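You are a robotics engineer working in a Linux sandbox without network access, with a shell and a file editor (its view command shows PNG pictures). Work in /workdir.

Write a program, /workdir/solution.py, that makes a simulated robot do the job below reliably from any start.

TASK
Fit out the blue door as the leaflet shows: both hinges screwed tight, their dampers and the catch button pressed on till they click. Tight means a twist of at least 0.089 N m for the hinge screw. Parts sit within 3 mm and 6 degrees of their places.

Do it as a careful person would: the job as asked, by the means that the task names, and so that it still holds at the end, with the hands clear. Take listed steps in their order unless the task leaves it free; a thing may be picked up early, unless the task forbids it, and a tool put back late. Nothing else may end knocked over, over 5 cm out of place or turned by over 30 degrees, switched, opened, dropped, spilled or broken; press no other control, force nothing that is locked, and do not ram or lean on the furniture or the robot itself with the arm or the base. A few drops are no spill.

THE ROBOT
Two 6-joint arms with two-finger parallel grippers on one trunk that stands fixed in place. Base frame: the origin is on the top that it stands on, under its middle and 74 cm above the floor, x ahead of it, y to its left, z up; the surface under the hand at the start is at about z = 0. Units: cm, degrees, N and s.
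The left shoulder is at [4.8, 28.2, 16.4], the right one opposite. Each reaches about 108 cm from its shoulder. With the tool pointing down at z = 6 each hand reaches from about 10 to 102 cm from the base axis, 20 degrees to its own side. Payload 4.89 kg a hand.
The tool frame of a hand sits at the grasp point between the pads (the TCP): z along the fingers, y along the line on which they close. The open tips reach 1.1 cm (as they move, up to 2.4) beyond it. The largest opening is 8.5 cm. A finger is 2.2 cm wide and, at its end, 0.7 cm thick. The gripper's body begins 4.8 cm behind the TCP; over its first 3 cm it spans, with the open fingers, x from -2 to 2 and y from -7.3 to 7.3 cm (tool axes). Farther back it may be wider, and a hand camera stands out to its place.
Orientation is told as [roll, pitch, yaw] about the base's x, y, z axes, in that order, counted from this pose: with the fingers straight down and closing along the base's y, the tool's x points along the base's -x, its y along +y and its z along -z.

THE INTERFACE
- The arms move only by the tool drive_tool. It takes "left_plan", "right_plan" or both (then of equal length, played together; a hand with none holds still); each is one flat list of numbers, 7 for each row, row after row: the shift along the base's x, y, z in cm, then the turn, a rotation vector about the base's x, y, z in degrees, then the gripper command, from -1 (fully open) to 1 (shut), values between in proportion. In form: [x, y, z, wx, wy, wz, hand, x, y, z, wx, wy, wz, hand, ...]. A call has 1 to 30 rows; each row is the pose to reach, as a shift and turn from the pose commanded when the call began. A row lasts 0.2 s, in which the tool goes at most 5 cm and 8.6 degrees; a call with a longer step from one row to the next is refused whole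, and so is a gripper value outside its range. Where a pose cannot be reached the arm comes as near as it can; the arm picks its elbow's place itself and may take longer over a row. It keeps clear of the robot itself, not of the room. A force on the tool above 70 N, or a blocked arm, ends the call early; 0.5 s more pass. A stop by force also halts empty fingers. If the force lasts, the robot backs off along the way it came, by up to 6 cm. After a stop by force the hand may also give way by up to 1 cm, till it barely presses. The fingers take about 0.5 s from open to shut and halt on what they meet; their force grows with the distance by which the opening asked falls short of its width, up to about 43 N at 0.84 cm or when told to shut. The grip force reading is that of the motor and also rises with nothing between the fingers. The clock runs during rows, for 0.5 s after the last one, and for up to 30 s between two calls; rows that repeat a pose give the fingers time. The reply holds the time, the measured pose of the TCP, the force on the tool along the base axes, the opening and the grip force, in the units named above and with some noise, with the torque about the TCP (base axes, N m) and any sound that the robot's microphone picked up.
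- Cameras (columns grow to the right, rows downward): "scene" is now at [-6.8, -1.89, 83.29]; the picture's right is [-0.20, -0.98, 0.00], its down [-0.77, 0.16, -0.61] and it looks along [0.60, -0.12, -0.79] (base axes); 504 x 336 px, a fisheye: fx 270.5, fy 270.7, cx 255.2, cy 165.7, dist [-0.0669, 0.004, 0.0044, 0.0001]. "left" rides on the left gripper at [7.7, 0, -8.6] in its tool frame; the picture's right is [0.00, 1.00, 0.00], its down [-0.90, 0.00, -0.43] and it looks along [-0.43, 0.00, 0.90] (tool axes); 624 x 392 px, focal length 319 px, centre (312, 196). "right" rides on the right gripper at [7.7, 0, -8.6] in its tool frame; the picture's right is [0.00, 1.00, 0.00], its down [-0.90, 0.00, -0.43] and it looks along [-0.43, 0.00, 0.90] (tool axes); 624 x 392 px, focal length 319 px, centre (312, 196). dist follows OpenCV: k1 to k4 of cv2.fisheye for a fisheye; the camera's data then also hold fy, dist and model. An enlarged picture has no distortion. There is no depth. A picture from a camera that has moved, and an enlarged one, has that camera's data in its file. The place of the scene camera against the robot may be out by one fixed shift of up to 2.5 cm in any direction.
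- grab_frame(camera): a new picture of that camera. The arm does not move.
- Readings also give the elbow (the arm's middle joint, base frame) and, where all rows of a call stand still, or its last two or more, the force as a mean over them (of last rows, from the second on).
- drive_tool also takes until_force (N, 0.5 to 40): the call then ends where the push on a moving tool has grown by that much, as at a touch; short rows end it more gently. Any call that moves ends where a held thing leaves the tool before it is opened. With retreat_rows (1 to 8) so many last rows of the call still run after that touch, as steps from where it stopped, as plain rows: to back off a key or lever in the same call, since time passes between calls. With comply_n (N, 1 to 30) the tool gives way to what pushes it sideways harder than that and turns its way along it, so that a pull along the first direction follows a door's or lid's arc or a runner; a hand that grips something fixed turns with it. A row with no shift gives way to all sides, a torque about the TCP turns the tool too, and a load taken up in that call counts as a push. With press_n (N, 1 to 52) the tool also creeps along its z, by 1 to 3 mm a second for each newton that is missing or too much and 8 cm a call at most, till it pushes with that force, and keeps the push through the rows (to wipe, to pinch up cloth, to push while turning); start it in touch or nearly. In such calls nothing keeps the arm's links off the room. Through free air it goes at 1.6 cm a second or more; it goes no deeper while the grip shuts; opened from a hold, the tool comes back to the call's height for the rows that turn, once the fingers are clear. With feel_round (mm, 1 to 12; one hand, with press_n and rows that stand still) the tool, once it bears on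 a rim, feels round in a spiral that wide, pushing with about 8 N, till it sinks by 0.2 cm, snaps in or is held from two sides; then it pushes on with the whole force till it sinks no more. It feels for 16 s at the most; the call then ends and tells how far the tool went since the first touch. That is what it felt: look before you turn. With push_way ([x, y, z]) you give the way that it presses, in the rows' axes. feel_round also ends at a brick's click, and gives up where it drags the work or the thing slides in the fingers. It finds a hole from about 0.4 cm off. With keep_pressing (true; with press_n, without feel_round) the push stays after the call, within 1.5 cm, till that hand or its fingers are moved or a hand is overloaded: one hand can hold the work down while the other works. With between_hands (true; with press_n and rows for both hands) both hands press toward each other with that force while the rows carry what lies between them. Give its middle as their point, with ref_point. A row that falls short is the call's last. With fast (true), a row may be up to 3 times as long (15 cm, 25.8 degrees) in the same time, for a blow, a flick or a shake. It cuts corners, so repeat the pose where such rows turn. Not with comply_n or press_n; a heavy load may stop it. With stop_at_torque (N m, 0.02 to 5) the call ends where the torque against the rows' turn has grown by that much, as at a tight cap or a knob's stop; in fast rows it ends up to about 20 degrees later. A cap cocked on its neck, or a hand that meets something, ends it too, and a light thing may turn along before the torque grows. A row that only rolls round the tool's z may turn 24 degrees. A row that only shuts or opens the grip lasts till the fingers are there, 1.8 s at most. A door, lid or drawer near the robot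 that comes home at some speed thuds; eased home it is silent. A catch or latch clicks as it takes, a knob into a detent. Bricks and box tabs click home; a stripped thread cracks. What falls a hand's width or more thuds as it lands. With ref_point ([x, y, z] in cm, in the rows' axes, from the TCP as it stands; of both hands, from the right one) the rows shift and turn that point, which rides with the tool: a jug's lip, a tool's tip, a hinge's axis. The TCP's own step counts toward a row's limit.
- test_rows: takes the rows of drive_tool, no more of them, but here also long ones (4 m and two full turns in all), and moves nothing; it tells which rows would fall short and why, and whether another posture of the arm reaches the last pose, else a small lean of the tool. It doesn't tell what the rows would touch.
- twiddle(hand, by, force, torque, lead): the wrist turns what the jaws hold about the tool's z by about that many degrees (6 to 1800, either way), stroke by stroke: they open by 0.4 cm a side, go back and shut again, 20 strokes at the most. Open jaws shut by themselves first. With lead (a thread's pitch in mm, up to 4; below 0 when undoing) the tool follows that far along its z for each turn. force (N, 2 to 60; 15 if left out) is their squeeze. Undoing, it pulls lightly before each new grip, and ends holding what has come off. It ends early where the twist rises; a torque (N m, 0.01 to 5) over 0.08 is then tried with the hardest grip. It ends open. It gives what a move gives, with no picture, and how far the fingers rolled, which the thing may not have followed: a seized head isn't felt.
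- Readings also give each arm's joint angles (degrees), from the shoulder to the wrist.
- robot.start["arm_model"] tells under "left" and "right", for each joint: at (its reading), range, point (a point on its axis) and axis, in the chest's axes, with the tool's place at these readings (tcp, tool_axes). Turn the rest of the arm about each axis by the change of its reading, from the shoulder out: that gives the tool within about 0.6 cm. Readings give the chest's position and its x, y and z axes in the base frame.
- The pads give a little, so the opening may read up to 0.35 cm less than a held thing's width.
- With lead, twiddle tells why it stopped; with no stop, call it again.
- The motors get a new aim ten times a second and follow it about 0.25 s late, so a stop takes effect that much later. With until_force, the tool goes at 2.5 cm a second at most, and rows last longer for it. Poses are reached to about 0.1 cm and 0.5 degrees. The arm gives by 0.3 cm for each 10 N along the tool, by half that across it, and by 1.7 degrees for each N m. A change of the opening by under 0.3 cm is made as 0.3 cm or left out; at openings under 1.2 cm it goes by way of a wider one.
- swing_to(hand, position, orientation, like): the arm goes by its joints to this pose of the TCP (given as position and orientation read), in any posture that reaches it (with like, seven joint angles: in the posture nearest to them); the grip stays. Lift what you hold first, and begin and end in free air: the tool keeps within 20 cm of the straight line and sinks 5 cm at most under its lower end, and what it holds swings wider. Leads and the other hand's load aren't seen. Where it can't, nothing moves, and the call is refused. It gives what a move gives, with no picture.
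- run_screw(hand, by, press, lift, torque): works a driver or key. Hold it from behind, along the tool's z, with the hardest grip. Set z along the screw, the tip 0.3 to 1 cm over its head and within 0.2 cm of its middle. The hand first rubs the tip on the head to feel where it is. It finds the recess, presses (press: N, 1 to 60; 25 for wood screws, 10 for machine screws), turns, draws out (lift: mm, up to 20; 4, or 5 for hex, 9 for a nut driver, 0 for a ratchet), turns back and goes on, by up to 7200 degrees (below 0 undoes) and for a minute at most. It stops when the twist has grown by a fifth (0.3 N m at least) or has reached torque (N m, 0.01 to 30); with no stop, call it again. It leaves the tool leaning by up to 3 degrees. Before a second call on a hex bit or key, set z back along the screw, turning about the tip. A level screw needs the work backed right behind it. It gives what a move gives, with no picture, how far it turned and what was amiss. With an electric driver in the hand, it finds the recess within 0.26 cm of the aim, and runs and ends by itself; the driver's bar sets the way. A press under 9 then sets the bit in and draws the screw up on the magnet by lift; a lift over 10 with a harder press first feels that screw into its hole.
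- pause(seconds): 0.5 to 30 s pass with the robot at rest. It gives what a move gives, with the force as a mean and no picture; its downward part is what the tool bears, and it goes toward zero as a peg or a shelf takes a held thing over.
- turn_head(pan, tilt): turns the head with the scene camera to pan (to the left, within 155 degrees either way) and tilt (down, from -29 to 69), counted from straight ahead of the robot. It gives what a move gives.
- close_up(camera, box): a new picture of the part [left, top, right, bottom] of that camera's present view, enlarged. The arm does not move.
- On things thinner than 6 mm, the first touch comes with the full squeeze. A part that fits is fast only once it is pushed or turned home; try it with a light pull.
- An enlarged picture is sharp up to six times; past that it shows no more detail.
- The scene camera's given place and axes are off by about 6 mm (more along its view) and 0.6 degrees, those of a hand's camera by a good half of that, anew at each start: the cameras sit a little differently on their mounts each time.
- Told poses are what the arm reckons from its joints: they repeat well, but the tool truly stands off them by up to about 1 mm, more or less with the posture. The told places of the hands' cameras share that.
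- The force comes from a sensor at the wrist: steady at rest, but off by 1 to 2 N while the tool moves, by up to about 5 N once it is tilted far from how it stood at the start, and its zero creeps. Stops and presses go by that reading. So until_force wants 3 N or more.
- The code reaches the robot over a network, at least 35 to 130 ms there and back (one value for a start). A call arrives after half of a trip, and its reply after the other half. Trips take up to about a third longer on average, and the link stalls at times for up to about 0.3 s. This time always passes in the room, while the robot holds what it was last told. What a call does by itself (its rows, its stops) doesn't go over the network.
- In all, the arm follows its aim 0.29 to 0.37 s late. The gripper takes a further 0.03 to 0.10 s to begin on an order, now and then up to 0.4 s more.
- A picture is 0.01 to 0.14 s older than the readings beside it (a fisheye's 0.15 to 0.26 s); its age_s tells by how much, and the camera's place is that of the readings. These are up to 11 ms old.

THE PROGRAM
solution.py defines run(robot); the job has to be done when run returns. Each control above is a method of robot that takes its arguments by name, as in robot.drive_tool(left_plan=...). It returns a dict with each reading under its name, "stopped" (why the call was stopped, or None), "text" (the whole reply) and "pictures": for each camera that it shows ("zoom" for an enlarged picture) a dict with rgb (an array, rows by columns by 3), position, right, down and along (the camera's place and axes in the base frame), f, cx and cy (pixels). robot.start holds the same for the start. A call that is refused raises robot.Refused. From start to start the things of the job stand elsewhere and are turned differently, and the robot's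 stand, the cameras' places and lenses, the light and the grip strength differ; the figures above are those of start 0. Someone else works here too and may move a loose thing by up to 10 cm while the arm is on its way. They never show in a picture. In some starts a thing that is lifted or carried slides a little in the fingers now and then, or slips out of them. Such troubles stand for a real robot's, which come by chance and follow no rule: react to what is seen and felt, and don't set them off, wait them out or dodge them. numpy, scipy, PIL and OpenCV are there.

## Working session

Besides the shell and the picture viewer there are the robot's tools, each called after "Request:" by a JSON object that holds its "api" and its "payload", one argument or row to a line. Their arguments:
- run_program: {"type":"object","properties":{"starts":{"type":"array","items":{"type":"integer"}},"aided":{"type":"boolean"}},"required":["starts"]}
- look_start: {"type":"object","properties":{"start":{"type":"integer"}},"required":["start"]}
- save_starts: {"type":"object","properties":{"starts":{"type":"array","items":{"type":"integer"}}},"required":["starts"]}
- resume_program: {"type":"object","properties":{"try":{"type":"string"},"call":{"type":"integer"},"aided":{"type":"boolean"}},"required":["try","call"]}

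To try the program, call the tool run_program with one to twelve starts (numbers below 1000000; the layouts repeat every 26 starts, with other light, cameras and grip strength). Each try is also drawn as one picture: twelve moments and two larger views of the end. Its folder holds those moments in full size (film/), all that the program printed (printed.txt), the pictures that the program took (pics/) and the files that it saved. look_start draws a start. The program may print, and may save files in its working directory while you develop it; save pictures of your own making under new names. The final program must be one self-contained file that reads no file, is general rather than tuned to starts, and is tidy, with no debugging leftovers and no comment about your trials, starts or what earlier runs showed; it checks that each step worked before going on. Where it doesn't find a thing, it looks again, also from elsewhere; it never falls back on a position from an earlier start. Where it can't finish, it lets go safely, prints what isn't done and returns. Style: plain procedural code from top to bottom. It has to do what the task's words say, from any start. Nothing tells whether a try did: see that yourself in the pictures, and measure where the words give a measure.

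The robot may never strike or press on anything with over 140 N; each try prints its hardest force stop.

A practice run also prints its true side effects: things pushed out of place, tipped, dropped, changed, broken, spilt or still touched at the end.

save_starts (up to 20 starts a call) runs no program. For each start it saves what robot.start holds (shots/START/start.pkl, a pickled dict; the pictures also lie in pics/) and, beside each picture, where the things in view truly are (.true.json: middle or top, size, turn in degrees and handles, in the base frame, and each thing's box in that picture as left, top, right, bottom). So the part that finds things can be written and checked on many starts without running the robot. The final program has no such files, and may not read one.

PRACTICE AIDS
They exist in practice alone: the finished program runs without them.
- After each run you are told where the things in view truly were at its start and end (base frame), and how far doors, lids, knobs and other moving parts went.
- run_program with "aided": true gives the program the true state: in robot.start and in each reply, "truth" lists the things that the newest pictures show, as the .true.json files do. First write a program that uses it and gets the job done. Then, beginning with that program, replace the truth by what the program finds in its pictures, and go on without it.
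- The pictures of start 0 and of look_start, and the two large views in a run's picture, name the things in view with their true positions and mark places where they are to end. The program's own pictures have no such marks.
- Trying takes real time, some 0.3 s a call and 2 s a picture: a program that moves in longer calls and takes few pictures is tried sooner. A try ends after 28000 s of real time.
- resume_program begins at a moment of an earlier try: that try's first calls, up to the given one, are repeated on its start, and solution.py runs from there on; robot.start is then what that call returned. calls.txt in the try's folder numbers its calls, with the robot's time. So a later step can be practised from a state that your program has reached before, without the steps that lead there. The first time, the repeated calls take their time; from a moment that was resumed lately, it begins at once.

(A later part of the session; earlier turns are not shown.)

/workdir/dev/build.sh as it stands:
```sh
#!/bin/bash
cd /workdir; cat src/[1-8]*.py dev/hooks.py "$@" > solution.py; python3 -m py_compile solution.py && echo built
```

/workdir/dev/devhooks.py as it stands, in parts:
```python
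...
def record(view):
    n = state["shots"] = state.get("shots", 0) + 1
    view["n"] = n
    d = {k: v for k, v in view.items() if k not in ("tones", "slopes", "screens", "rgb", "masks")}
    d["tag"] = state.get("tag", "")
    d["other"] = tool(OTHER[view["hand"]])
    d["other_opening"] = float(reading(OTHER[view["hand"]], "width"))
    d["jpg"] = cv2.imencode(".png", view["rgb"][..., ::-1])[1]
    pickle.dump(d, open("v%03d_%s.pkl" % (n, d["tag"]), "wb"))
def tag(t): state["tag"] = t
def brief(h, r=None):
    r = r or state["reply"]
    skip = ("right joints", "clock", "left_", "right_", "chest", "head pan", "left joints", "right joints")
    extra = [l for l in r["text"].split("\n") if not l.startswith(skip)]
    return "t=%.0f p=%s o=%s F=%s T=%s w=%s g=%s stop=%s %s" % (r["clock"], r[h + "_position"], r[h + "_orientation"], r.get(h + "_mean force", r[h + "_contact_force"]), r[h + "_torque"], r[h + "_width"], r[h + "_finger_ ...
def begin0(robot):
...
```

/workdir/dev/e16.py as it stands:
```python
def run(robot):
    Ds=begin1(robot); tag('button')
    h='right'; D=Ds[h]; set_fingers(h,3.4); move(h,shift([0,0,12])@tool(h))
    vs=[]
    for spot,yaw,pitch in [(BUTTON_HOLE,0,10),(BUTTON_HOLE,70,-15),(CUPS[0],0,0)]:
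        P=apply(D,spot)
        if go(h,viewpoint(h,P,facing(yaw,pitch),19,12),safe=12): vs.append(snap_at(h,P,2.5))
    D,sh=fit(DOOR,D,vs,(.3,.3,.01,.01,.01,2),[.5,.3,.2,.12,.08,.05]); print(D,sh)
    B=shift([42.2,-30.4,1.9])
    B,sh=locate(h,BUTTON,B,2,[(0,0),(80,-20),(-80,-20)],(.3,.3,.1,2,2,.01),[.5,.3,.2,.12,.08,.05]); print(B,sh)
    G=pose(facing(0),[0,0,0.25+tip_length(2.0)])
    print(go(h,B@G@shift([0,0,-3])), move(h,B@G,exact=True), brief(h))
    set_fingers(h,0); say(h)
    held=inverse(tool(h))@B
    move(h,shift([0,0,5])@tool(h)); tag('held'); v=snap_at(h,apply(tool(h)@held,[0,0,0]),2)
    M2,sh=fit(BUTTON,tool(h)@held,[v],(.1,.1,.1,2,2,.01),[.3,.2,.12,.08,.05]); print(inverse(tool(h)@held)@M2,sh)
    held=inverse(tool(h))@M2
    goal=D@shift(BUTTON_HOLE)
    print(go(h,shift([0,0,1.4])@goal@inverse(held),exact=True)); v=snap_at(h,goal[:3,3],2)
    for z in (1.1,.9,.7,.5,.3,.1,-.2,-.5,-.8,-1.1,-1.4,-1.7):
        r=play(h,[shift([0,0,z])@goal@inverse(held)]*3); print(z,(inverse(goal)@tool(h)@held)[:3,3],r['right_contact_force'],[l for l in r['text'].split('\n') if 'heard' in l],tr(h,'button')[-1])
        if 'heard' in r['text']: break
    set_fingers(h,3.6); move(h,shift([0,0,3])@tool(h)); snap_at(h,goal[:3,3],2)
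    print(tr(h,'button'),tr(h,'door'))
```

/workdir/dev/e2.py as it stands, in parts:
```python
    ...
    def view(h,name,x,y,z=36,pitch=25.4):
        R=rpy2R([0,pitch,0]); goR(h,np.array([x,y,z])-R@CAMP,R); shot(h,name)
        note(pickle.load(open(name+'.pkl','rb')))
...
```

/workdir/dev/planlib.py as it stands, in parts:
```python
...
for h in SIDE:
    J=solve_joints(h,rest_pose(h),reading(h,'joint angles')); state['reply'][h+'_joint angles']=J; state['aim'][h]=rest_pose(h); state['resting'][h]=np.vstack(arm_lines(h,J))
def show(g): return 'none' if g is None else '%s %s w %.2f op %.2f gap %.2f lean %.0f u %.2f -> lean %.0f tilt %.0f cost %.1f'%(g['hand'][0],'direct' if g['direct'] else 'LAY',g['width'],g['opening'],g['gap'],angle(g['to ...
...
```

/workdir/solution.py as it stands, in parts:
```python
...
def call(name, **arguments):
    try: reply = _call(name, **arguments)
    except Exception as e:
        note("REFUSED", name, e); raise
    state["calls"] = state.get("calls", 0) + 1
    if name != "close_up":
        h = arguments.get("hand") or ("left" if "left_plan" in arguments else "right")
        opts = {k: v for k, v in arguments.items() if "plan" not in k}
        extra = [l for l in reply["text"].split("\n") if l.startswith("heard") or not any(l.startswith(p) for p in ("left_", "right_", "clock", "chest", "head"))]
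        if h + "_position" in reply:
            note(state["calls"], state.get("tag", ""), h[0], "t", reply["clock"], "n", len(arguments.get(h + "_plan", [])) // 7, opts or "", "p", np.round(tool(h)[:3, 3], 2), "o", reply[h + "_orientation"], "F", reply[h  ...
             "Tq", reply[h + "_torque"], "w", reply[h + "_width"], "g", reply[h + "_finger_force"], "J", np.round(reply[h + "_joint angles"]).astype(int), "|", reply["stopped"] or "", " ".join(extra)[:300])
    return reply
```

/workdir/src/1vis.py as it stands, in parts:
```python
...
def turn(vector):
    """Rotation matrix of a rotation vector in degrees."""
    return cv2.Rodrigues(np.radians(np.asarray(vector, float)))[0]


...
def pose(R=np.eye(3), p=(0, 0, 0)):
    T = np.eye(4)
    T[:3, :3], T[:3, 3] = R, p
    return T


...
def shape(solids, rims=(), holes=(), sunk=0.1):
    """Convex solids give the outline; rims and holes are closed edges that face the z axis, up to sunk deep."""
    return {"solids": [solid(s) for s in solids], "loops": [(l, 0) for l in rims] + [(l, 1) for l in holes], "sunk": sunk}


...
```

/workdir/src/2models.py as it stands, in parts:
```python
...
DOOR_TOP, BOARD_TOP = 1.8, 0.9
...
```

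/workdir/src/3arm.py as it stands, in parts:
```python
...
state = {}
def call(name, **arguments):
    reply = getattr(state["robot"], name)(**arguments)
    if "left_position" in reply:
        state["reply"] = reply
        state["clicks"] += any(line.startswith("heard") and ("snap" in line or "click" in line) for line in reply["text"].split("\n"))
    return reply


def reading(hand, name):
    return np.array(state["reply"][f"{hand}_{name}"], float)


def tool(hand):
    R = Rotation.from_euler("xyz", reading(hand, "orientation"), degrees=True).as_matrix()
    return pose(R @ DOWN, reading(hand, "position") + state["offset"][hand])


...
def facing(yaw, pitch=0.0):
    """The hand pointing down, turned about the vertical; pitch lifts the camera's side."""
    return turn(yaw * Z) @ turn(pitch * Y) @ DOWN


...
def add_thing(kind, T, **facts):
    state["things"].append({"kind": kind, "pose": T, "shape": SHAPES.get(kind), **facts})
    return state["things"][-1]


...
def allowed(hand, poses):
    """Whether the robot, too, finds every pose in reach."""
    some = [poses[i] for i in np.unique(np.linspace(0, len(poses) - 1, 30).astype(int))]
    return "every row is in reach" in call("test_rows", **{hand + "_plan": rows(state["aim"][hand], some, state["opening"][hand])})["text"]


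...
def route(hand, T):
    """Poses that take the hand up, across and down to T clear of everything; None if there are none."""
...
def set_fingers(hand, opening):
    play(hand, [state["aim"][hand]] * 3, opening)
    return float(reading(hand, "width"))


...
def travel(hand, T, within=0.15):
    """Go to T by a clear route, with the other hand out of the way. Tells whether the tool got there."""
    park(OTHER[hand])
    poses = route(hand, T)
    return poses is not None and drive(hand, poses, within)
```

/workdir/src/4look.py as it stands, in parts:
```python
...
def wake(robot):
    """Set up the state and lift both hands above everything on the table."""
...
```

```bash
cd /workdir; cat src/5find.py src/6locate.py src/7grip.py
```

```text
# ---------------------------------------------------------------- finding things from above

CELL = 0.2
GROUND = np.dstack([*np.mgrid[10:74:CELL, -62:62:CELL], np.zeros((320, 620))])


def ramp(values, low, high):
    return np.clip((values - low) / (high - low), 0, 1).astype(np.float32)


def against_table(views, channel):
    """How much one of the tones of each pixel exceeds that of the table, which fills most of what each camera sees."""
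    table = {hand: np.median([v["tones"][::8, ::8, channel] for v in views if v["hand"] == hand]) for hand in {v["hand"] for v in views}}
    return [cv2.GaussianBlur(v["tones"][..., channel], (0, 0), 1.3) - table[v["hand"]] for v in views]


def mosaic(views, images, height):
    """The images that go with the views, laid on a level plane; NaN where none shows it."""
    total, weight = 0.0, 0.0
    for view, image in zip(views, images):
        uv = project(view, GROUND + height * Z)
        values = sample(image, uv)
        w = np.clip(np.minimum(uv, np.array(image.shape[::-1]) - 1 - uv).min(2), 0, 60) * ~np.isnan(values)
        total, weight = total + w * np.nan_to_num(values), weight + w
    return np.where(weight > 0, total / (weight + 1e-6), np.nan)


def stencil(size, outlines, margin=0):
    """A mask of convex outlines, given in pixels."""
    mask = np.zeros(size, np.uint8)
    for uv in outlines:
        cv2.fillConvexPoly(mask, cv2.convexHull(np.clip(uv * 8, -1e6, 1e6).round().astype(np.int32)), 1, shift=3)
    return cv2.dilate(mask, np.ones((2 * margin + 1,) * 2, np.uint8)) > 0


def footprint(model, T, margin=0):
    return stencil(GROUND.shape[:2], [(apply(T, s["points"]) - GROUND[0, 0])[:, 1::-1] / CELL for s in model["solids"]], margin)


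def silhouette(view, model, T, margin=0):
    seen = [apply(inverse(view["camera"]) @ T, s["points"]) for s in model["solids"]]
    return stencil(view["tones"].shape[:2], [pixels(view, np.maximum(p, [-np.inf, -np.inf, 1])) for p in seen], margin)


def best_cover(likeness, model, yaws, beside=None):
    """The pose on the table at which a model covers what is like it and has the unlike beside it, with a score up to 1."""
    likeness = np.nan_to_num(likeness, nan=0.5).astype(np.float32)
    half = int(max(np.linalg.norm(s["points"][:, :2], axis=1).max() for s in (beside or model)["solids"]) / CELL) + 7
    found = []
    for yaw in yaws:
        inner, outer = (stencil((2 * half + 1,) * 2, [apply(spin(yaw * Z), s["points"])[:, 1::-1] / CELL + half for s in m["solids"]], margin)
                        for m, margin in ((model, 0), (beside, 0) if beside else (model, 6)))
        outer &= ~inner
        response = cv2.filter2D(likeness, -1, np.float32(inner / inner.sum() - outer / outer.sum()))
        cell = np.unravel_index(response.argmax(), response.shape)
        found.append((pose(turn(yaw * Z), GROUND[cell]), response[cell]))
    return max(found, key=lambda f: f[1])


def find_fixed(views):
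    """Find the door, the leaflet, the boards and the driver. Returns their poses by name, for those that were seen."""
    warmth, reaches, found = mosaic(views, against_table(views, 1), BOARD_TOP), [1.5, 1.0, 0.7, 0.5, 0.35], {}

    def better_way_round(kind, T):
        marks = {**SHAPES[kind], "solids": SHAPES[kind]["solids"][1:]}
        return max(((T @ spin(yaw * Z), fit(marks, T @ spin(yaw * Z), views, flat(0.3), [0.7, 0.5])[1]) for yaw in (0, 180)), key=lambda f: f[1])

    T, score = best_cover(ramp(warmth, -0.3, -0.42), DOOR, range(-90, 90, 3))
    note("door", score)  # DEV
    if score > 0.5:
        found["door"] = better_way_round("door", fit(DOOR, shift(DOOR_TOP * Z) @ T, views, flat(1), reaches)[0])[0]
        warmth[footprint(DOOR, T, 5)] = 0
    T, score = best_cover(ramp(warmth, -0.06, -0.14), LEAFLET_FOOT, range(-45, 46, 3), BEFORE_LEAFLET)
    note("leaflet", score)  # DEV
    if score > 0.3:
        found["leaflet"] = fit(LEAFLET, T, views, flat(0.5), reaches[1:])[0]
        warmth[footprint(LEAFLET, T, 15)] = 0
    black, yellow = (mosaic(views, against_table(views, channel), 2.5) for channel in (0, 2))
    T, score = best_cover(np.maximum(ramp(black, -0.5, -0.7), ramp(yellow, 0.02, 0.08)) * (warmth != 0), DRIVER, range(0, 360, 5))
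    note("driver", score)  # DEV
    if score > 0.5:
        found["driver"] = fit(DRIVER, shift(BOARD_TOP * Z) @ T, views, flat(0.5), reaches[2:])[0]
    for _ in range(2):
        T, score = best_cover(ramp(warmth, 0.03, 0.13), BARE_BOARD, range(-90, 90, 3))
        note("board", score)  # DEV
        if score > 0.2:
            warmth[footprint(BARE_BOARD, T)] = 0
            T = fit(BARE_BOARD, T, views, flat(1), reaches)[0]
            ways = {kind: better_way_round(kind, T) for kind in ("hinge board", "screw board") if kind not in found}
            note(ways.keys(), [w[1] for w in ways.values()])  # DEV
            kind = max(ways, key=lambda k: ways[k][1])
            found[kind] = ways[kind][0]
    return found


def specks(view, warmth):
    """How much each pixel is like a small steel thing: greyer than what is round it, and rich in corners."""
    around = cv2.medianBlur(np.uint8(255 * ramp(warmth, -1, 1)), 41) / 127.5 - 1
    grey = cv2.GaussianBlur(np.float32(around - warmth), (0, 0), 2.5)
    corners = cv2.cornerMinEigenVal(cv2.GaussianBlur(view["tones"][..., 0], (0, 0), 1), 11)
    return np.maximum(grey, 0) * np.sqrt(np.maximum(corners, 0)) / 0.05


def strangeness(view, warmth, kind):
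    """How much each pixel is like a part of this kind that isn't known yet."""
    image = specks(view, warmth) if kind == "screw" else ramp(warmth, -0.03, -0.2)
    image[silhouette(view, DOOR, door()["pose"], 4)] = np.nan
    face = silhouette(view, DOOR_FACE, door()["pose"]) & ~silhouette(view, DOOR_MARKS, door()["pose"], 4)
    if face.sum() > 3000:
        image[face] = ramp(warmth[face] - np.median(warmth[face]), 0.07, 0.17)
    for thing in state["things"]:
        if thing["kind"].endswith("board"):
            image[silhouette(view, BOARD_LABEL, thing["pose"], 3)] *= 0.3
        elif thing is not door():
            image[silhouette(view, thing["shape"], thing["pose"], 4 if thing["kind"] in PARTS else 10)] = np.nan
    return image


def candidates(views, kind):
    """Points near which the middle of a part of this kind may lie, the likeliest first."""
    likeness = np.nan_to_num(mosaic(views, [strangeness(v, w, kind) for v, w in zip(views, against_table(views, 1))], 1.4))
    likeness[GROUND[..., 0] < 14] = 0
    while True:
        T, score = best_cover(likeness, SHAPES[kind], range(0, 360, 10) if kind in ("hinge", "damper") else [0])
        note("cand", kind, T[:2, 3], score)  # DEV
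        if score < (0.08 if kind == "screw" else 0.3):
            return
        centre = middle_of(kind, T)
        on_door = (np.abs(apply(inverse(door()["pose"]), centre)[:2]) < [12, 14.9]).all()
        yield np.array([*centre[:2], 2.5 if on_door else 1.2])
        likeness[footprint(SHAPES[kind], T, 4)] = 0

# ---------------------------------------------------------------- finding a part from close by

def attitudes(kind):
    """The ways in which a part may lie."""
    if kind in ("screw", "button"):
        return [np.eye(3), turn(180 * Y)] + [turn(yaw * Z) @ turn(tilt * Y) for tilt in (25, 55, 79, 100, 130, 155) for yaw in range(0, 360, 18)]
    leans = [np.eye(3)] + [turn(22 * turn(way * Z) @ X) for way in range(0, 360, 60)] + [turn(roll * X) for roll in (90, 180, 270)]
    return [turn(yaw * Z) @ lean for lean in leans for yaw in range(0, 360, 15)]


def edge_maps(view):
    """A quarter-size map of the edges that face each of eight ways."""
    gx, gy = slopes(view, 2)
    maps = []
    for way in np.arange(8) * np.pi / 8:
        across, along = (np.linalg.norm(gx * np.cos(a) + gy * np.sin(a), axis=2) for a in (way, way + np.pi / 2))
        strength = np.maximum(across - 0.6 * along, 0)
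        maps.append(np.pad(cv2.GaussianBlur(cv2.dilate(np.float32(strength ** 2 / (strength ** 2 + 0.05 ** 2)), np.ones((3, 3))), (0, 0), 1.2), 40))
    return np.array(maps)


def rough_poses(kind, views, centre):
    """For each attitude, the place near centre where the outline best meets the edges in all views; the best first."""
    _, middle, radius = PARTS[kind]
    reach, step = 0.9 + radius / 10, radius / 20
    grid = centre + np.mgrid[-reach:reach:step, -reach:reach:step, -1.2:1.6:step].reshape(3, -1).T
    moves = [np.clip(np.round((project(v, grid) - project(v, centre)) / 4).astype(int), -40, 40) + 40 for v in views]
    maps, found = [edge_maps(v) for v in views], []
    for R in attitudes(kind):
        score = np.zeros(len(grid))
        for view, moved, edges in zip(views, moves, maps):
            T = inverse(view["camera"]) @ pose(R, centre - R @ middle)
            points, normals, _ = contour({**SHAPES[kind], "loops": []}, T, view, radius / 16)
            ways = np.round(np.arctan2(normals[:, 1], normals[:, 0]) * 8 / np.pi).astype(int) % 8
            cells = np.round(pixels(view, apply(T, points)) / 4).astype(int)
            if len(points):
                score += np.mean([edges[w, v:v + 81, u:u + 81] for w, (u, v) in zip(ways, cells)], 0)[moved[:, 1], moved[:, 0]]
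        found.append((score.max(), pose(R, grid[score.argmax()] - R @ middle)))
    return [T for _, T in sorted(found, key=lambda f: -f[0])]


def middle_of(kind, T):
    return apply(T, PARTS[kind][1])


def refit(kind, T, views, spread, frame=None):
    reaches = PARTS[kind][2] * np.array([0.1, 0.08, 0.06, 0.045, 0.035, 0.03])
    return fit(SHAPES[kind], T, views, spread, reaches, shift(middle_of(kind, T)) if frame is None else frame)


def lowest(kind, T):
    return min(apply(T, s["points"])[:, 2].min() for s in SHAPES[kind]["solids"])


def locate(kind, views, centre):
    """The pose of a part near centre, and the share of its outline that the pictures show."""
    fits = [refit(kind, T, views, [0.5] * 3 + [20] * 3) for T in rough_poses(kind, views, centre)[:6]]
    T, share = max(fits, key=lambda f: f[1])
    if kind == "screw" and abs(angle(T[:3, 2], Z) - LYING) < 13:
        T = pose(turn((LYING - angle(T[:3, 2], Z)) * unit(np.cross(Z, T[:3, 2]))) @ T[:3, :3], T[:3, 3])
        drop = min((level + 0.43 - T[2, 3] for level in (0, BOARD_TOP, DOOR_TOP)), key=abs)
        if abs(drop) < 0.25:
            return refit(kind, shift(drop * Z) @ T, views, flat(0.2, 10))
    return max(fits, key=lambda f: f[1])

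# ---------------------------------------------------------------- choosing a grasp

def askew_holds(T):
    """Holds on a lying screw from every side: with the pads on both ends, or, as a last resort, on one end alone."""
    points, ways = np.vstack([s["points"] for s in SCREW["solids"]]), []
    for askew in range(15, 166, 5):
        way, across = (T[:3, :3].T @ turn(a * Z) @ T[:3, 0] for a in (askew, askew + 90))
        depth, side = points @ way, points @ across
        ends = [side[depth < depth.min() + 0.07], side[depth > depth.max() - 0.07]]
        low, high = max(e.min() for e in ends) - 0.9, min(e.max() for e in ends) + 0.9
        middle = way * (depth.min() + depth.max()) / 2 + across * (low + high) / 2
        ways.append((T, middle, way, np.ptp(depth), (high - low) / 2, ROUGH + abs(np.sin(np.radians(2 * askew))) / 2 + 0.3))
        if askew % 15 == 0:
            ways.append((T, middle, way, np.ptp(depth), np.ptp(side) / 2 + 0.7, ROUGH + 4))
    return ways


def holds(part):
    """Ways to hold a part: its pose, the middle between the pads and the line of closing in its frame,
    the width, how far the pads may be off centre, and a cost."""
    kind, T = part["kind"], part["pose"]
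    if kind == "hinge":
        return [(T, [x, 0, 1.1], Y, 1.4, 0, (x - 3.2) / 8) for x in (3.2, 4.2, 5.4)] + [(T, [-0.5, y, 0.1], X, 1.8, 0.3, ROUGH) for y in (2.9, -2.9)]
    if kind == "damper":
        return [(T, [x, 0, 1.35], Y, 2.3, 0, abs(x) / 3) for x in (0, 0.7, -0.7)] + [(T, [-0.45, 0, 1.35], X, 3.9, 0.7, ROUGH)]
    head = ([0, 0, 0.16], X, 0.88, 0.85, 0) if kind == "screw" else ([0, 0, 0.5], X, 2.0, 0.75, 0)
    upright = abs(T[2, 2]) > 0.85
    level = unit(np.cross(T[:3, 2], X if upright else Z))
    T = pose(np.c_[level, np.cross(T[:3, 2], level), T[:3, 2]], T[:3, 3])
    turns = [T @ spin(a * Z) for a in range(0, 180, 15)] if upright else [T]
    ways = [(P, *head) for P in turns]
    if kind == "screw" and T[2, 2] < -0.3:
        ways += [(P, [0, 0, -0.65], X, 0.49, 0.85, ROUGH) for P in turns]
    return ways + (askew_holds(T) if kind == "screw" and not upright else [])


def grasps(part):
    """The grasps of a part that keep clear of everything else, the best first."""
    depths = {"hinge": (0.45, 0.15), "damper": (0.45, 0.2), "button": (0.3, 0.05), "screw": (0.27, 0.1)}[part["kind"]]
    others, found = obstacles(part), []
    for (T, middle, way, width, leeway, cost), depth in itertools.product(holds(part), depths):
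        y = T[:3, :3] @ way
        if abs(y[2]) > 0.7:
            continue
        up = unit(Z - y[2] * y)
        pitches = (0, 15, -15) if cost > ROUGH else (0, 10, -10, 20, -20, 30, -30, 40, -40, 45, 50, 55, 60)
        choices = [(flip, pitch, part_off * leeway) for flip, pitch, part_off in itertools.product((1, -1), pitches, (0, 0.5, -0.5, 0.8, -0.8, 1, -1) if leeway else (0,))
                   if pitch * part_off < 30]
        poses = []
        for flip, pitch, offset in choices:
            R = np.c_[np.cross(flip * y, -up), flip * y, -up] @ turn(pitch * Y)
            poses.append(pose(R, apply(T, middle) - R @ [offset, 0, tip_length(width) - depth]))
        shut = clouds_at(poses, hand_cloud(width))
        room = clearance(shut, others, 0.6)
        keep = np.flatnonzero((room > 0.07) & (clearance(shut, [placed(s, T, 0.03) for s in part["shape"]["solids"]], 0.1) > -0.03))
        for slack in (0.5, 0.27) if len(keep) else ():
            wide = clouds_at([poses[i] for i in keep], hand_cloud(width + 2 * slack))
            gaps = np.min([room[keep]] + [clearance(wide + d * up, others, 0.6) for d in (0, 0.8, 2)], axis=0)
            found += [{"cost": cost + 3 * (depths[0] - depth) + abs(choices[i][1]) / 100 + choices[i][2] ** 2 / 3 - 2 * gap - slack + 0.03 / gap ** 2,
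                       "tool": poses[i], "held": inverse(poses[i]) @ T, "contact": apply(inverse(poses[i]) @ T, middle),
                       "width": width, "opening": width + 2 * slack, "up": up, "rough": cost >= ROUGH or depth < 0.12, "gap": gap}
                      for i, gap in zip(keep, gaps) if gap > 0.07]
    for grasp in found:
        grasp["cost"] += sum(np.linalg.norm((grasp["tool"] - T) * [5, 5, 5, 1]) < 3 for T in state["failed"])
    return sorted(found, key=lambda g: g["cost"])


def in_reach(hand, T):
    return reaches(hand, T) and reaches(hand, raised(T, 9))


def best_place(part, grasp, places, hand, limit=np.inf):
    """Of the places (pose and cost), the one to which a hand best brings a part that it holds so, with its cost; None if there is none."""
    back = inverse(grasp["held"])
    ends = [(P @ back, P, cost) for P, cost in places]
    ends = [(E, P, cost + 2 * (1 + E[2, 2])) for E, P, cost in ends if E[2, 2] < -0.7 and cost + 2 * (1 + E[2, 2]) < limit]
    gaps = clearance(clouds_at([e[0] for e in ends], hand_cloud(grasp["width"] + 0.7)), obstacles(part), 0.6) if ends else []
    ranked = sorted(((cost + 0.6 - gap, E, P) for (E, P, cost), gap in zip(ends, gaps) if gap > 0.2), key=lambda r: r[0])
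    return next(((P, cost) for cost, E, P in ranked[:12] if cost < limit and in_reach(hand, E)), None)


def choose(part, options, places, hand):
    """The best grasp from which the hand can bring the part to one of the places; None if there is none."""
    best, least = None, np.inf
    for grasp in options:
        if grasp["cost"] > least:
            break
        end = best_place(part, grasp, places, hand, least - grasp["cost"] - 0.05)
        if end and in_reach(hand, grasp["tool"]):
            best, least = {**grasp, "hand": hand, "place": end[0]}, grasp["cost"] + end[1]
    return best


def resting_places(part, hand):
    """Where on the door a part can be laid down so that it is easier to take: head or top toward the arm, or upward."""
    kind = part["kind"]
    tilts = {"screw": {LYING: 0, 100: 2, 120: 4}, "button": {0: 0, 90: 2, 105: 4}, "damper": {0: 0, 90: 2, -90: 2}, "hinge": {17: 0}}[kind]
    ways = [(turn(tilt * (Y if kind == "hinge" else X)), cost) for tilt, cost in tilts.items()] + [(part["pose"][:3, :3], 8)]
    loose = [middle_of(t["kind"], t["pose"]) for t in state["things"] if t["kind"] in PARTS and t is not part]
    spot = max((apply(door()["pose"], [-4.5, y * SIDE[hand], 0]) for y in (6, -6, 10)), key=lambda p: min([np.linalg.norm(p - q) for q in loose] + [7]))
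    places = []
    for (R, cost), yaw in itertools.product(ways, range(0, 360, 20)):
        R = turn(yaw * Z) @ R
        T = pose(R, spot - R @ PARTS[kind][1])
        astray = np.linalg.norm(R[:2, 2]) - R[:2, 2] @ (turn(75 * SIDE[hand] * Z) @ X)[:2]
        places.append((shift((DOOR_TOP - lowest(kind, T)) * Z) @ T, cost + 2 * astray))
    return places


def plan(part, goals):
    """A grasp that takes the part straight to one of its goals, or else one that lays it down for a better grasp."""
    options, hands = grasps(part), nearer_first(part["pose"][:3, 3])
    firm = [g for g in options if not g["rough"] and g["gap"] > 0.15]
    if part["kind"] == "screw":
        firm = [g for g in firm if angle(g["held"][:3, 2], MOUNT[:3, 3] - g["contact"]) > 28]
    for hand in hands:
        for direct in (True, False):
            grasp = choose(part, firm, goals, hand) if direct else choose(part, options, resting_places(part, hand), hand)
            if grasp:
                return {**grasp, "direct": direct}
    return None
```

```bash
cd /workdir; ls runs | tail -8; sed -n '370,395p' runs/041_start1/calls.txt | cut -c1-260; grep -nE "^(37[0-9]|39[0-9]) " runs/041_start1/log.txt | cut -c1-420
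```

```text
038_start72
038_start73
038_start74
038_start75
039_start76
039_start77
040_start1
041_start1
370 474.8 s test_rows
371 476.3 s drive_tool
372 476.4 s close_up
373 476.4 s test_rows
374 478.3 s drive_tool
375 478.4 s close_up
376 478.5 s test_rows
377 480.4 s drive_tool
378 480.4 s close_up
379 482.5 s drive_tool
380 482.6 s test_rows
381 482.7 s test_rows
382 482.8 s test_rows
383 482.9 s test_rows
384 483.0 s test_rows
385 483.1 s test_rows
386 483.2 s test_rows
387 483.3 s test_rows
388 483.4 s test_rows
389 483.4 s test_rows
390 483.6 s test_rows
391 485.9 s drive_tool
392 486.0 s close_up
393 486.1 s test_rows
394 487.9 s drive_tool
395 488.0 s close_up
231:371 check_screw r t 476.3 n 4  p [49.7   2.64 13.66] o [0.0, -11.7, -90.3] F [0.2, -0.2, -0.2] Tq [-0.03, 0.01, -0.02] w 1.56 g 0.1 J [ 37  26   0  87 107  99 128] |  right joints allow a turn about the tool's z of: [40.0, -300.0]
232:374 check_screw r t 478.3 n 6  p [36.65 -1.45 10.65] o [0.0, 11.7, -90.4] F [0.6, -0.2, -0.5] Tq [0.06, 0.12, 0.04] w 1.56 g 0.1 J [ 33   7   0 123 137  80 124] |  right joints allow a turn about the tool's z of: [50.0, -290.0]
233:377 check_screw r t 480.4 n 6  p [49.86 -4.81  9.29] o [0.0, 34.1, -90.6] F [0.0, -0.1, -1.1] Tq [0.1, 0.07, -0.01] w 1.56 g 0.1 J [ 13  16   0 122 148  57 106] |  right joints allow a turn about the tool's z of: [70.0, -280.0]
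236:379 run r t 482.5 n 3  p [49.85 -4.8   9.29] o [0.1, 34.1, -90.6] F [-0.3, -0.1, -1.1] Tq [0.1, 0.03, -0.03] w 1.56 g 0.0 J [ 13  16   0 122 148  57 106] |  right joints allow a turn about the tool's z of: [70.0, -280.0]
237:391 check_screw r t 485.9 n 8  p [49.82  2.66 13.67] o [0.0, -11.5, -90.7] F [1.4, -0.9, 0.5] Tq [0.14, 0.19, -0.04] w 1.56 g 0.1 J [ 37  27   0  87 107  99 128] |  right joints allow a turn about the tool's z of: [40.0, -300.0]
238:394 check_screw r t 487.9 n 6  p [36.6  -1.41 10.66] o [0.0, 11.7, -90.7] F [0.0, -0.5, -0.1] Tq [0.07, 0.03, -0.02] w 1.56 g 0.1 J [ 33   7   0 123 137  80 124] |  right joints allow a turn about the tool's z of: [50.0, -290.0]
239:397 check_screw r t 490.0 n 6  p [49.88 -4.79  9.23] o [0.1, 34.3, -90.4] F [-0.5, 0.3, -0.8] Tq [0.03, 0.02, -0.05] w 1.56 g 0.0 J [ 13  17   0 122 148  57 106] |  right joints allow a turn about the tool's z of: [70.0, -280.0]
242:399 run r t 492.1 n 3  p [49.87 -4.79  9.24] o [0.1, 34.3, -90.4] F [-0.1, 0.4, -1.0] Tq [0.04, 0.07, -0.01] w 1.56 g 0.2 J [ 13  17   0 122 148  57 106] |  right joints allow a turn about the tool's z of: [70.0, -280.0]
```

```bash
cd /workdir; cat > dev/hooks.py <<'EOF'

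import pickle, time, re, os
np.set_printoptions(suppress=True, linewidth=200, precision=3)
def record(view, rgb):
    n = state["shots"] = state.get("shots", 0) + 1
    view["n"] = n
    d = {k: v for k, v in view.items() if k in ("hand", "tool", "opening", "camera", "f", "centre")}
    d["tag"] = state.get("tag", "")
    d["jpg"] = cv2.imencode(".png", rgb[..., ::-1])[1]
    pickle.dump(d, open("v%03d_%s.pkl" % (n, d["tag"]), "wb"))
    note("   view", n, d["tag"])
def tag(t): state["tag"] = t
_call = call
_log = open("log.txt", "w")
_t0 = time.time()
def note(*a): print(*a, file=_log, flush=True)
def checkpoint(name, **extra):
    d = {k: v for k, v in state.items() if k not in ("robot", "reply")}
    d["start"] = {k: v for k, v in state["robot"].start.items()}
    d["start"]["pictures"] = {k: {**p, "rgb": np.zeros(p["rgb"].shape[:2] + (0,))} for k, p in d["start"]["pictures"].items()}
    pickle.dump((d, extra), open("ck%04d_%s.pkl" % (state.get("calls", 0), name), "wb"))
    note("CHECKPOINT", state.get("calls", 0), name, "real %.0f cpu %.0f" % (time.time() - _t0, time.process_time()))
def call(name, **arguments):
    try: reply = _call(name, **arguments)
    except Exception as e:
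        note("REFUSED", name, e); raise
    state["calls"] = state.get("calls", 0) + 1
    if name == "test_rows":
        if "every row is in reach" not in reply["text"]: note("NOREACH", state["calls"], reply["text"].replace("\n", " | ")[:500])
    elif name != "close_up":
        h = arguments.get("hand") or ("left" if "left_plan" in arguments else "right")
        opts = {k: v for k, v in arguments.items() if "plan" not in k}
        extra = [l for l in reply["text"].split("\n") if l.startswith("heard") or not ("joints allow" in l or any(l.startswith(p) for p in ("left_", "right_", "clock", "chest", "head")))]
        if h + "_position" in reply:
            note(state["calls"], state.get("tag", ""), h[0], "t", reply["clock"], "n", len(arguments.get(h + "_plan", [])) // 7, opts or "", "p", np.round(tool(h)[:3, 3], 2), "o", reply[h + "_orientation"], "F", reply[h + "_contact_force"],
             "Tq", reply[h + "_torque"], "w", reply[h + "_width"], "g", reply[h + "_finger_force"], "J", np.round(reply[h + "_joint angles"]).astype(int), "|", reply["stopped"] or "", " ".join(extra)[:300])
    return reply
EOF
cat > dev/p1.py <<'EOF'

def run(robot):
    wake(robot)
    add_thing("door", pose(turn(0*Z), [36, 0, DOOR_TOP]))
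    set_fingers("right", 1.4)
    print(travel("right", pose(facing(-90.6, 34.1), [49.85, -4.8, 9.29])))
    print(reading("right", "joint angles"))
    for yaw in (90, 85, 60, 0, -90):
        T = pose(facing(yaw), [45, 0, 6.5])
        print(yaw, route("right", T) is not None)
EOF
dev/build.sh dev/p1.py; grep -n "^cal\|^track" runs/041_start1/log.txt | head -8; grep -n -B3 -A3 "run r" runs/041_start1/log.txt | cut -c1-200 | head -20
```

```text
built
33:cal right 9 [ 0.29   0.5   -0.04   0.    -0.005  0.102  0.18   0.122  0.054 -0.244  0.461 -0.14 ] 0.5277133811111127
44:cal left 9 [ 0.001  0.018  0.069  0.003 -0.003 -0.054 -0.075  0.108 -0.127  0.143 -0.142  0.188] 0.46669597466554075
83:track screw board [0.011 0.029 0.   ] 0.01 share 0.54612789177945
89:track screw board [-0.    -0.084  0.   ] 0.02 share 0.33608522774970495
95:track screw board [-0.022 -0.     0.   ] 0.03 share 0.6448337466969841
151:track door [ 0.004 -0.032  0.   ] -0.12 share 0.7656111222551021
164:track door [0.019 0.012 0.   ] 0.08 share 0.4749432148888401
188:track door [-0.104 -0.066  0.   ] -0.15 share 0.6841092559397425
233-377 check_screw r t 480.4 n 6  p [49.86 -4.81  9.29] o [0.0, 34.1, -90.6] F [0.0, -0.1, -1.1] Tq [0.1, 0.07, -0.01] w 1.56 g 0.1 J [ 13  16   0 122 148  57 106] |  right joints allow a turn about 
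234-track door [-0.09   0.026  0.   ] 0.09 share 0.3846121285733052
235-measured screw [0.023 0.001 1.032] [ 0.81   0.658 -0.108] share 0.508240584610702
236:379 run r t 482.5 n 3  p [49.85 -4.8   9.29] o [0.1, 34.1, -90.6] F [-0.3, -0.1, -1.1] Tq [0.1, 0.03, -0.03] w 1.56 g 0.0 J [ 13  16   0 122 148  57 106] |  right joints allow a turn about the too
237-391 check_screw r t 485.9 n 8  p [49.82  2.66 13.67] o [0.0, -11.5, -90.7] F [1.4, -0.9, 0.5] Tq [0.14, 0.19, -0.04] w 1.56 g 0.1 J [ 37  27   0  87 107  99 128] |  right joints allow a turn about
238-394 check_screw r t 487.9 n 6  p [36.6  -1.41 10.66] o [0.0, 11.7, -90.7] F [0.0, -0.5, -0.1] Tq [0.07, 0.03, -0.02] w 1.56 g 0.1 J [ 33   7   0 123 137  80 124] |  right joints allow a turn about
239-397 check_screw r t 490.0 n 6  p [49.88 -4.79  9.23] o [0.1, 34.3, -90.4] F [-0.5, 0.3, -0.8] Tq [0.03, 0.02, -0.05] w 1.56 g 0.0 J [ 13  17   0 122 148  57 106] |  right joints allow a turn about
240-track door [ 0.005 -0.001  0.   ] -0.11 share 0.37529112606505777
241-measured screw [0.019 0.002 1.035] [ 0.132  0.531 -0.085] share 0.5265915129656417
242:399 run r t 492.1 n 3  p [49.87 -4.79  9.24] o [0.1, 34.3, -90.4] F [-0.1, 0.4, -1.0] Tq [0.04, 0.07, -0.01] w 1.56 g 0.2 J [ 13  17   0 122 148  57 106] |  right joints allow a turn about the too
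243-411 check_screw r t 495.4 n 8  p [49.84  2.64 13.69] o [0.0, -11.7, -90.6] F [0.5, -0.3, 0.3] Tq [0.06, 0.06, -0.03] w 1.56 g 0.1 J [ 37  27   0  87 107  99 128] |  right joints allow a turn about
244-414 check_screw r t 497.4 n 6  p [36.7  -1.48 10.66] o [-0.1, 11.4, -90.6] F [1.2, 0.3, -0.8] Tq [-0.03, 0.19, 0.05] w 1.56 g 0.1 J [ 33   7   0 123 136  80 124] |  right joints allow a turn about
245-417 check_screw r t 499.4 n 6  p [49.85 -4.83  9.22] o [0.1, 34.2, -90.3] F [-0.5, 0.7, -2.1] Tq [0.06, 0.02, -0.05] w 1.56 g 0.0 J [ 13  16   0 122 148  57 106] |  right joints allow a turn about
246-track door [-0. -0.  0.] 0.12 share 0.3853580718757818
247-measured screw [ 0.012 -0.001  1.043] [-0.137 -0.344 -0.068] share 0.4981221436683953
248:419 run r t 501.6 n 3  p [49.84 -4.83  9.23] o [0.2, 34.1, -90.3] F [-0.1, 0.4, -2.4] Tq [0.13, 0.06, -0.03] w 1.56 g 0.1 J [ 13  16   0 122 148  57 106] |  right joints allow a turn about the too
249-431 check_screw r t 504.9 n 8  p [49.74  2.67 13.69] o [-0.1, -11.8, -90.5] F [0.8, -0.6, 0.7] Tq [0.1, 0.09, -0.01] w 1.56 g 0.1 J [ 37  27   0  87 106  99 128] |  right joints allow a turn about
250-434 check_screw r t 506.9 n 6  p [36.61 -1.43 10.67] o [0.0, 11.8, -90.5] F [0.4, -0.1, 0.1] Tq [0.03, 0.09, 0.03] w 1.56 g 0.1 J [ 33   7   0 123 137  80 124] |  right joints allow a turn about t
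251-437 check_screw r t 509.0 n 6  p [49.91 -4.81  9.24] o [-0.3, 34.0, -90.5] F [-0.1, 0.3, -0.9] Tq [0.04, 0.06, -0.01] w 1.56 g 0.1 J [ 13  17   0 122 147  57 106] |  right joints allow a turn abou
252-track door [0.011 0.017 0.   ] -0.08 share 0.3986146461040396
```

Request:
{"api": "run_program", "payload": {
  "starts": [1]
}}

```text
start 1: the program ran to its end; ended at 15 s after 25 calls; force stops 0; side effects: none; picture: runs/042_start1/film.png
truly, at the start (base frame, cm): top-box door middle [36.5, -6.8, 0.9], turned -90.0 degrees; concealed hinge middle [21.4, 30.2, 1.7], turned 41.0 degrees; concealed hinge middle [28.0, 17.0, 1.9], turned 78.0 degrees; hinge screw middle [43.7, -24.2, 1.2], turned 156.0 degrees; hinge screw middle [45.0, -32.8, 1.8], turned -90.0 degrees; hinge screw middle [52.8, -19.7, 0.3], turned -6.0 degrees; hinge screw middle [42.7, -40.3, 1.2], turned -105.0 degrees; soft-close damper middle [40.8, 24.3, 1.9], turned -73.0 degrees; soft-close damper middle [39.5, 16.9, 1.9], turned 111.0 degrees; catch button middle [42.2, -30.4, 1.9], turned -177.0 degrees; screw parts board middle [36.0, -34.5, 1.0], turned -90.0 degrees; stubby screwdriver middle [30.0, -36.0, 2.6], turned -90.0 degrees; hinge leaflet middle [62.7, 30.4, 13.3], turned -89.0 degrees; hinge parts board middle [33.9, 25.4, 1.1], turned -93.0 degrees
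truly, at the end (base frame, cm): top-box door middle [36.5, -6.8, 0.9], turned -90.0 degrees; concealed hinge middle [28.0, 17.0, 1.9], turned 78.0 degrees; hinge screw middle [43.7, -24.2, 1.2], turned 156.0 degrees; hinge screw middle [52.8, -19.7, 0.3], turned -6.0 degrees; soft-close damper middle [40.8, 24.3, 1.9], turned -73.0 degrees; soft-close damper middle [39.5, 16.9, 1.9], turned 111.0 degrees; screw parts board middle [36.0, -34.5, 1.0], turned -90.0 degrees; hinge parts board middle [33.9, 25.4, 1.1], turned -93.0 degrees; stubby screwdriver middle [30.0, -36.0, 2.6], turned -90.0 degrees; hinge leaflet middle [62.7, 30.4, 13.3], turned -89.0 degrees
True
[ 12.8  16.4   0.  122.1 147.6  57.1 105.9]
90 False
85 True
60 True
0 True
-90 True
```

```bash
cd /workdir; cat runs/042_start1/log.txt | cut -c1-600; grep -n "test_rows" runs/041_start1/calls.txt | wc -l
```

```text
1  l t 1.5 n 4  p [55.52  7.39 36.95] o [-0.1, 0.0, 0.1] F [0.2, 0.0, 0.0] Tq [0.0, 0.03, -0.01] w 8.51 g 0.1 J [22 13  0 72 85 90 22] |  
2  r t 3.8 n 8  p [ 53.13 -31.54  37.06] o [0.0, 0.0, 0.0] F [0.7, 0.8, -0.8] Tq [-0.11, 0.13, 0.01] w 8.51 g 0.1 J [-4 -4  0 90 86 90 -4] |  
3  r t 5.7 n 3  p [ 53.13 -31.53  37.04] o [0.0, 0.0, 0.0] F [1.1, 0.8, -0.8] Tq [-0.11, 0.19, 0.01] w 1.37 g 0.0 J [-4 -4  0 90 86 90 -4] |  
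5  l t 9.4 n 15  p [35.95 52.01 37.05] o [0.0, -0.1, 0.1] F [0.2, -0.5, -0.2] Tq [0.07, 0.04, 0.01] w 8.51 g 0.0 J [-44 -28   0 107  79  90 -44] |  
7  r t 13.8 n 18  p [49.85 -4.83  9.33] o [0.3, 34.0, -90.4] F [-0.3, 0.3, -0.7] Tq [0.01, 0.0, -0.06] w 1.37 g 0.1 J [ 13  16   0 122 148  57 106] |  
NOREACH 8 right hand would fall short: row 27 (row 27: joint 6 at its end (1 is at the shoulder); short by 0.2 cm and 127.0 degrees; another posture of the arm reaches the last pose)
NOREACH 9 right hand would fall short: row 27 (row 27: joint 6 at its end (1 is at the shoulder); short by 0.2 cm and 127.0 degrees; another posture of the arm reaches the last pose)
NOREACH 10 right hand would fall short: row 27, 28, 29 (row 27: joint 6 at its end (1 is at the shoulder); short by 0.2 cm and 127.0 degrees; another posture of the arm reaches the last pose)
NOREACH 11 right hand would fall short: row 27, 28, 29, 30 (row 27: joint 6 at its end (1 is at the shoulder); short by 0.2 cm and 127.0 degrees; another posture of the arm reaches the last pose)
NOREACH 12 right hand would fall short: row 26, 27, 28, 29, 30 (row 26: joint 6 at its end (1 is at the shoulder); short by 0.2 cm and 127.0 degrees; another posture of the arm reaches the last pose)
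NOREACH 13 right hand would fall short: row 24, 25, 26, 27, 28, 29, 30 (row 24: joint 6 at its end (1 is at the shoulder); short by 0.3 cm and 127.0 degrees; another posture of the arm reaches the last pose)
NOREACH 14 right hand would fall short: row 22, 23, 24, 25, 26, 27, 28, 29, 30 (row 22: joint 6 at its end (1 is at the shoulder); short by 0.3 cm and 127.0 degrees; another posture of the arm reaches the last pose)
NOREACH 15 right hand would fall short: row 28, 29, 30 (row 28: joint 6 at its end (1 is at the shoulder); short by 0.1 cm and 117.0 degrees; another posture of the arm reaches the last pose)
NOREACH 16 right hand would fall short: row 28, 29, 30 (row 28: joint 6 at its end (1 is at the shoulder); short by 0.1 cm and 117.0 degrees; another posture of the arm reaches the last pose)
NOREACH 17 right hand would fall short: row 26, 27, 28, 29, 30 (row 26: joint 6 at its end (1 is at the shoulder); short by 0.1 cm and 117.0 degrees; another posture of the arm reaches the last pose)
NOREACH 18 right hand would fall short: row 25, 26, 27, 28, 29, 30 (row 25: joint 6 at its end (1 is at the shoulder); short by 0.1 cm and 117.0 degrees; another posture of the arm reaches the last pose)
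NOREACH 19 right hand would fall short: row 24, 25, 26, 27, 28, 29, 30 (row 24: joint 6 at its end (1 is at the shoulder); short by 0.1 cm and 117.0 degrees; another posture of the arm reaches the last pose)
NOREACH 20 right hand would fall short: row 23, 24, 25, 26, 27, 28, 29, 30 (row 23: joint 6 at its end (1 is at the shoulder); short by 0.1 cm and 117.0 degrees; another posture of the arm reaches the last pose)
NOREACH 21 right hand would fall short: row 22, 23, 24, 25, 26, 27, 28, 29, 30 (row 22: joint 6 at its end (1 is at the shoulder); short by 1.4 cm and 119.0 degrees; another posture of the arm reaches the last pose)
399
```

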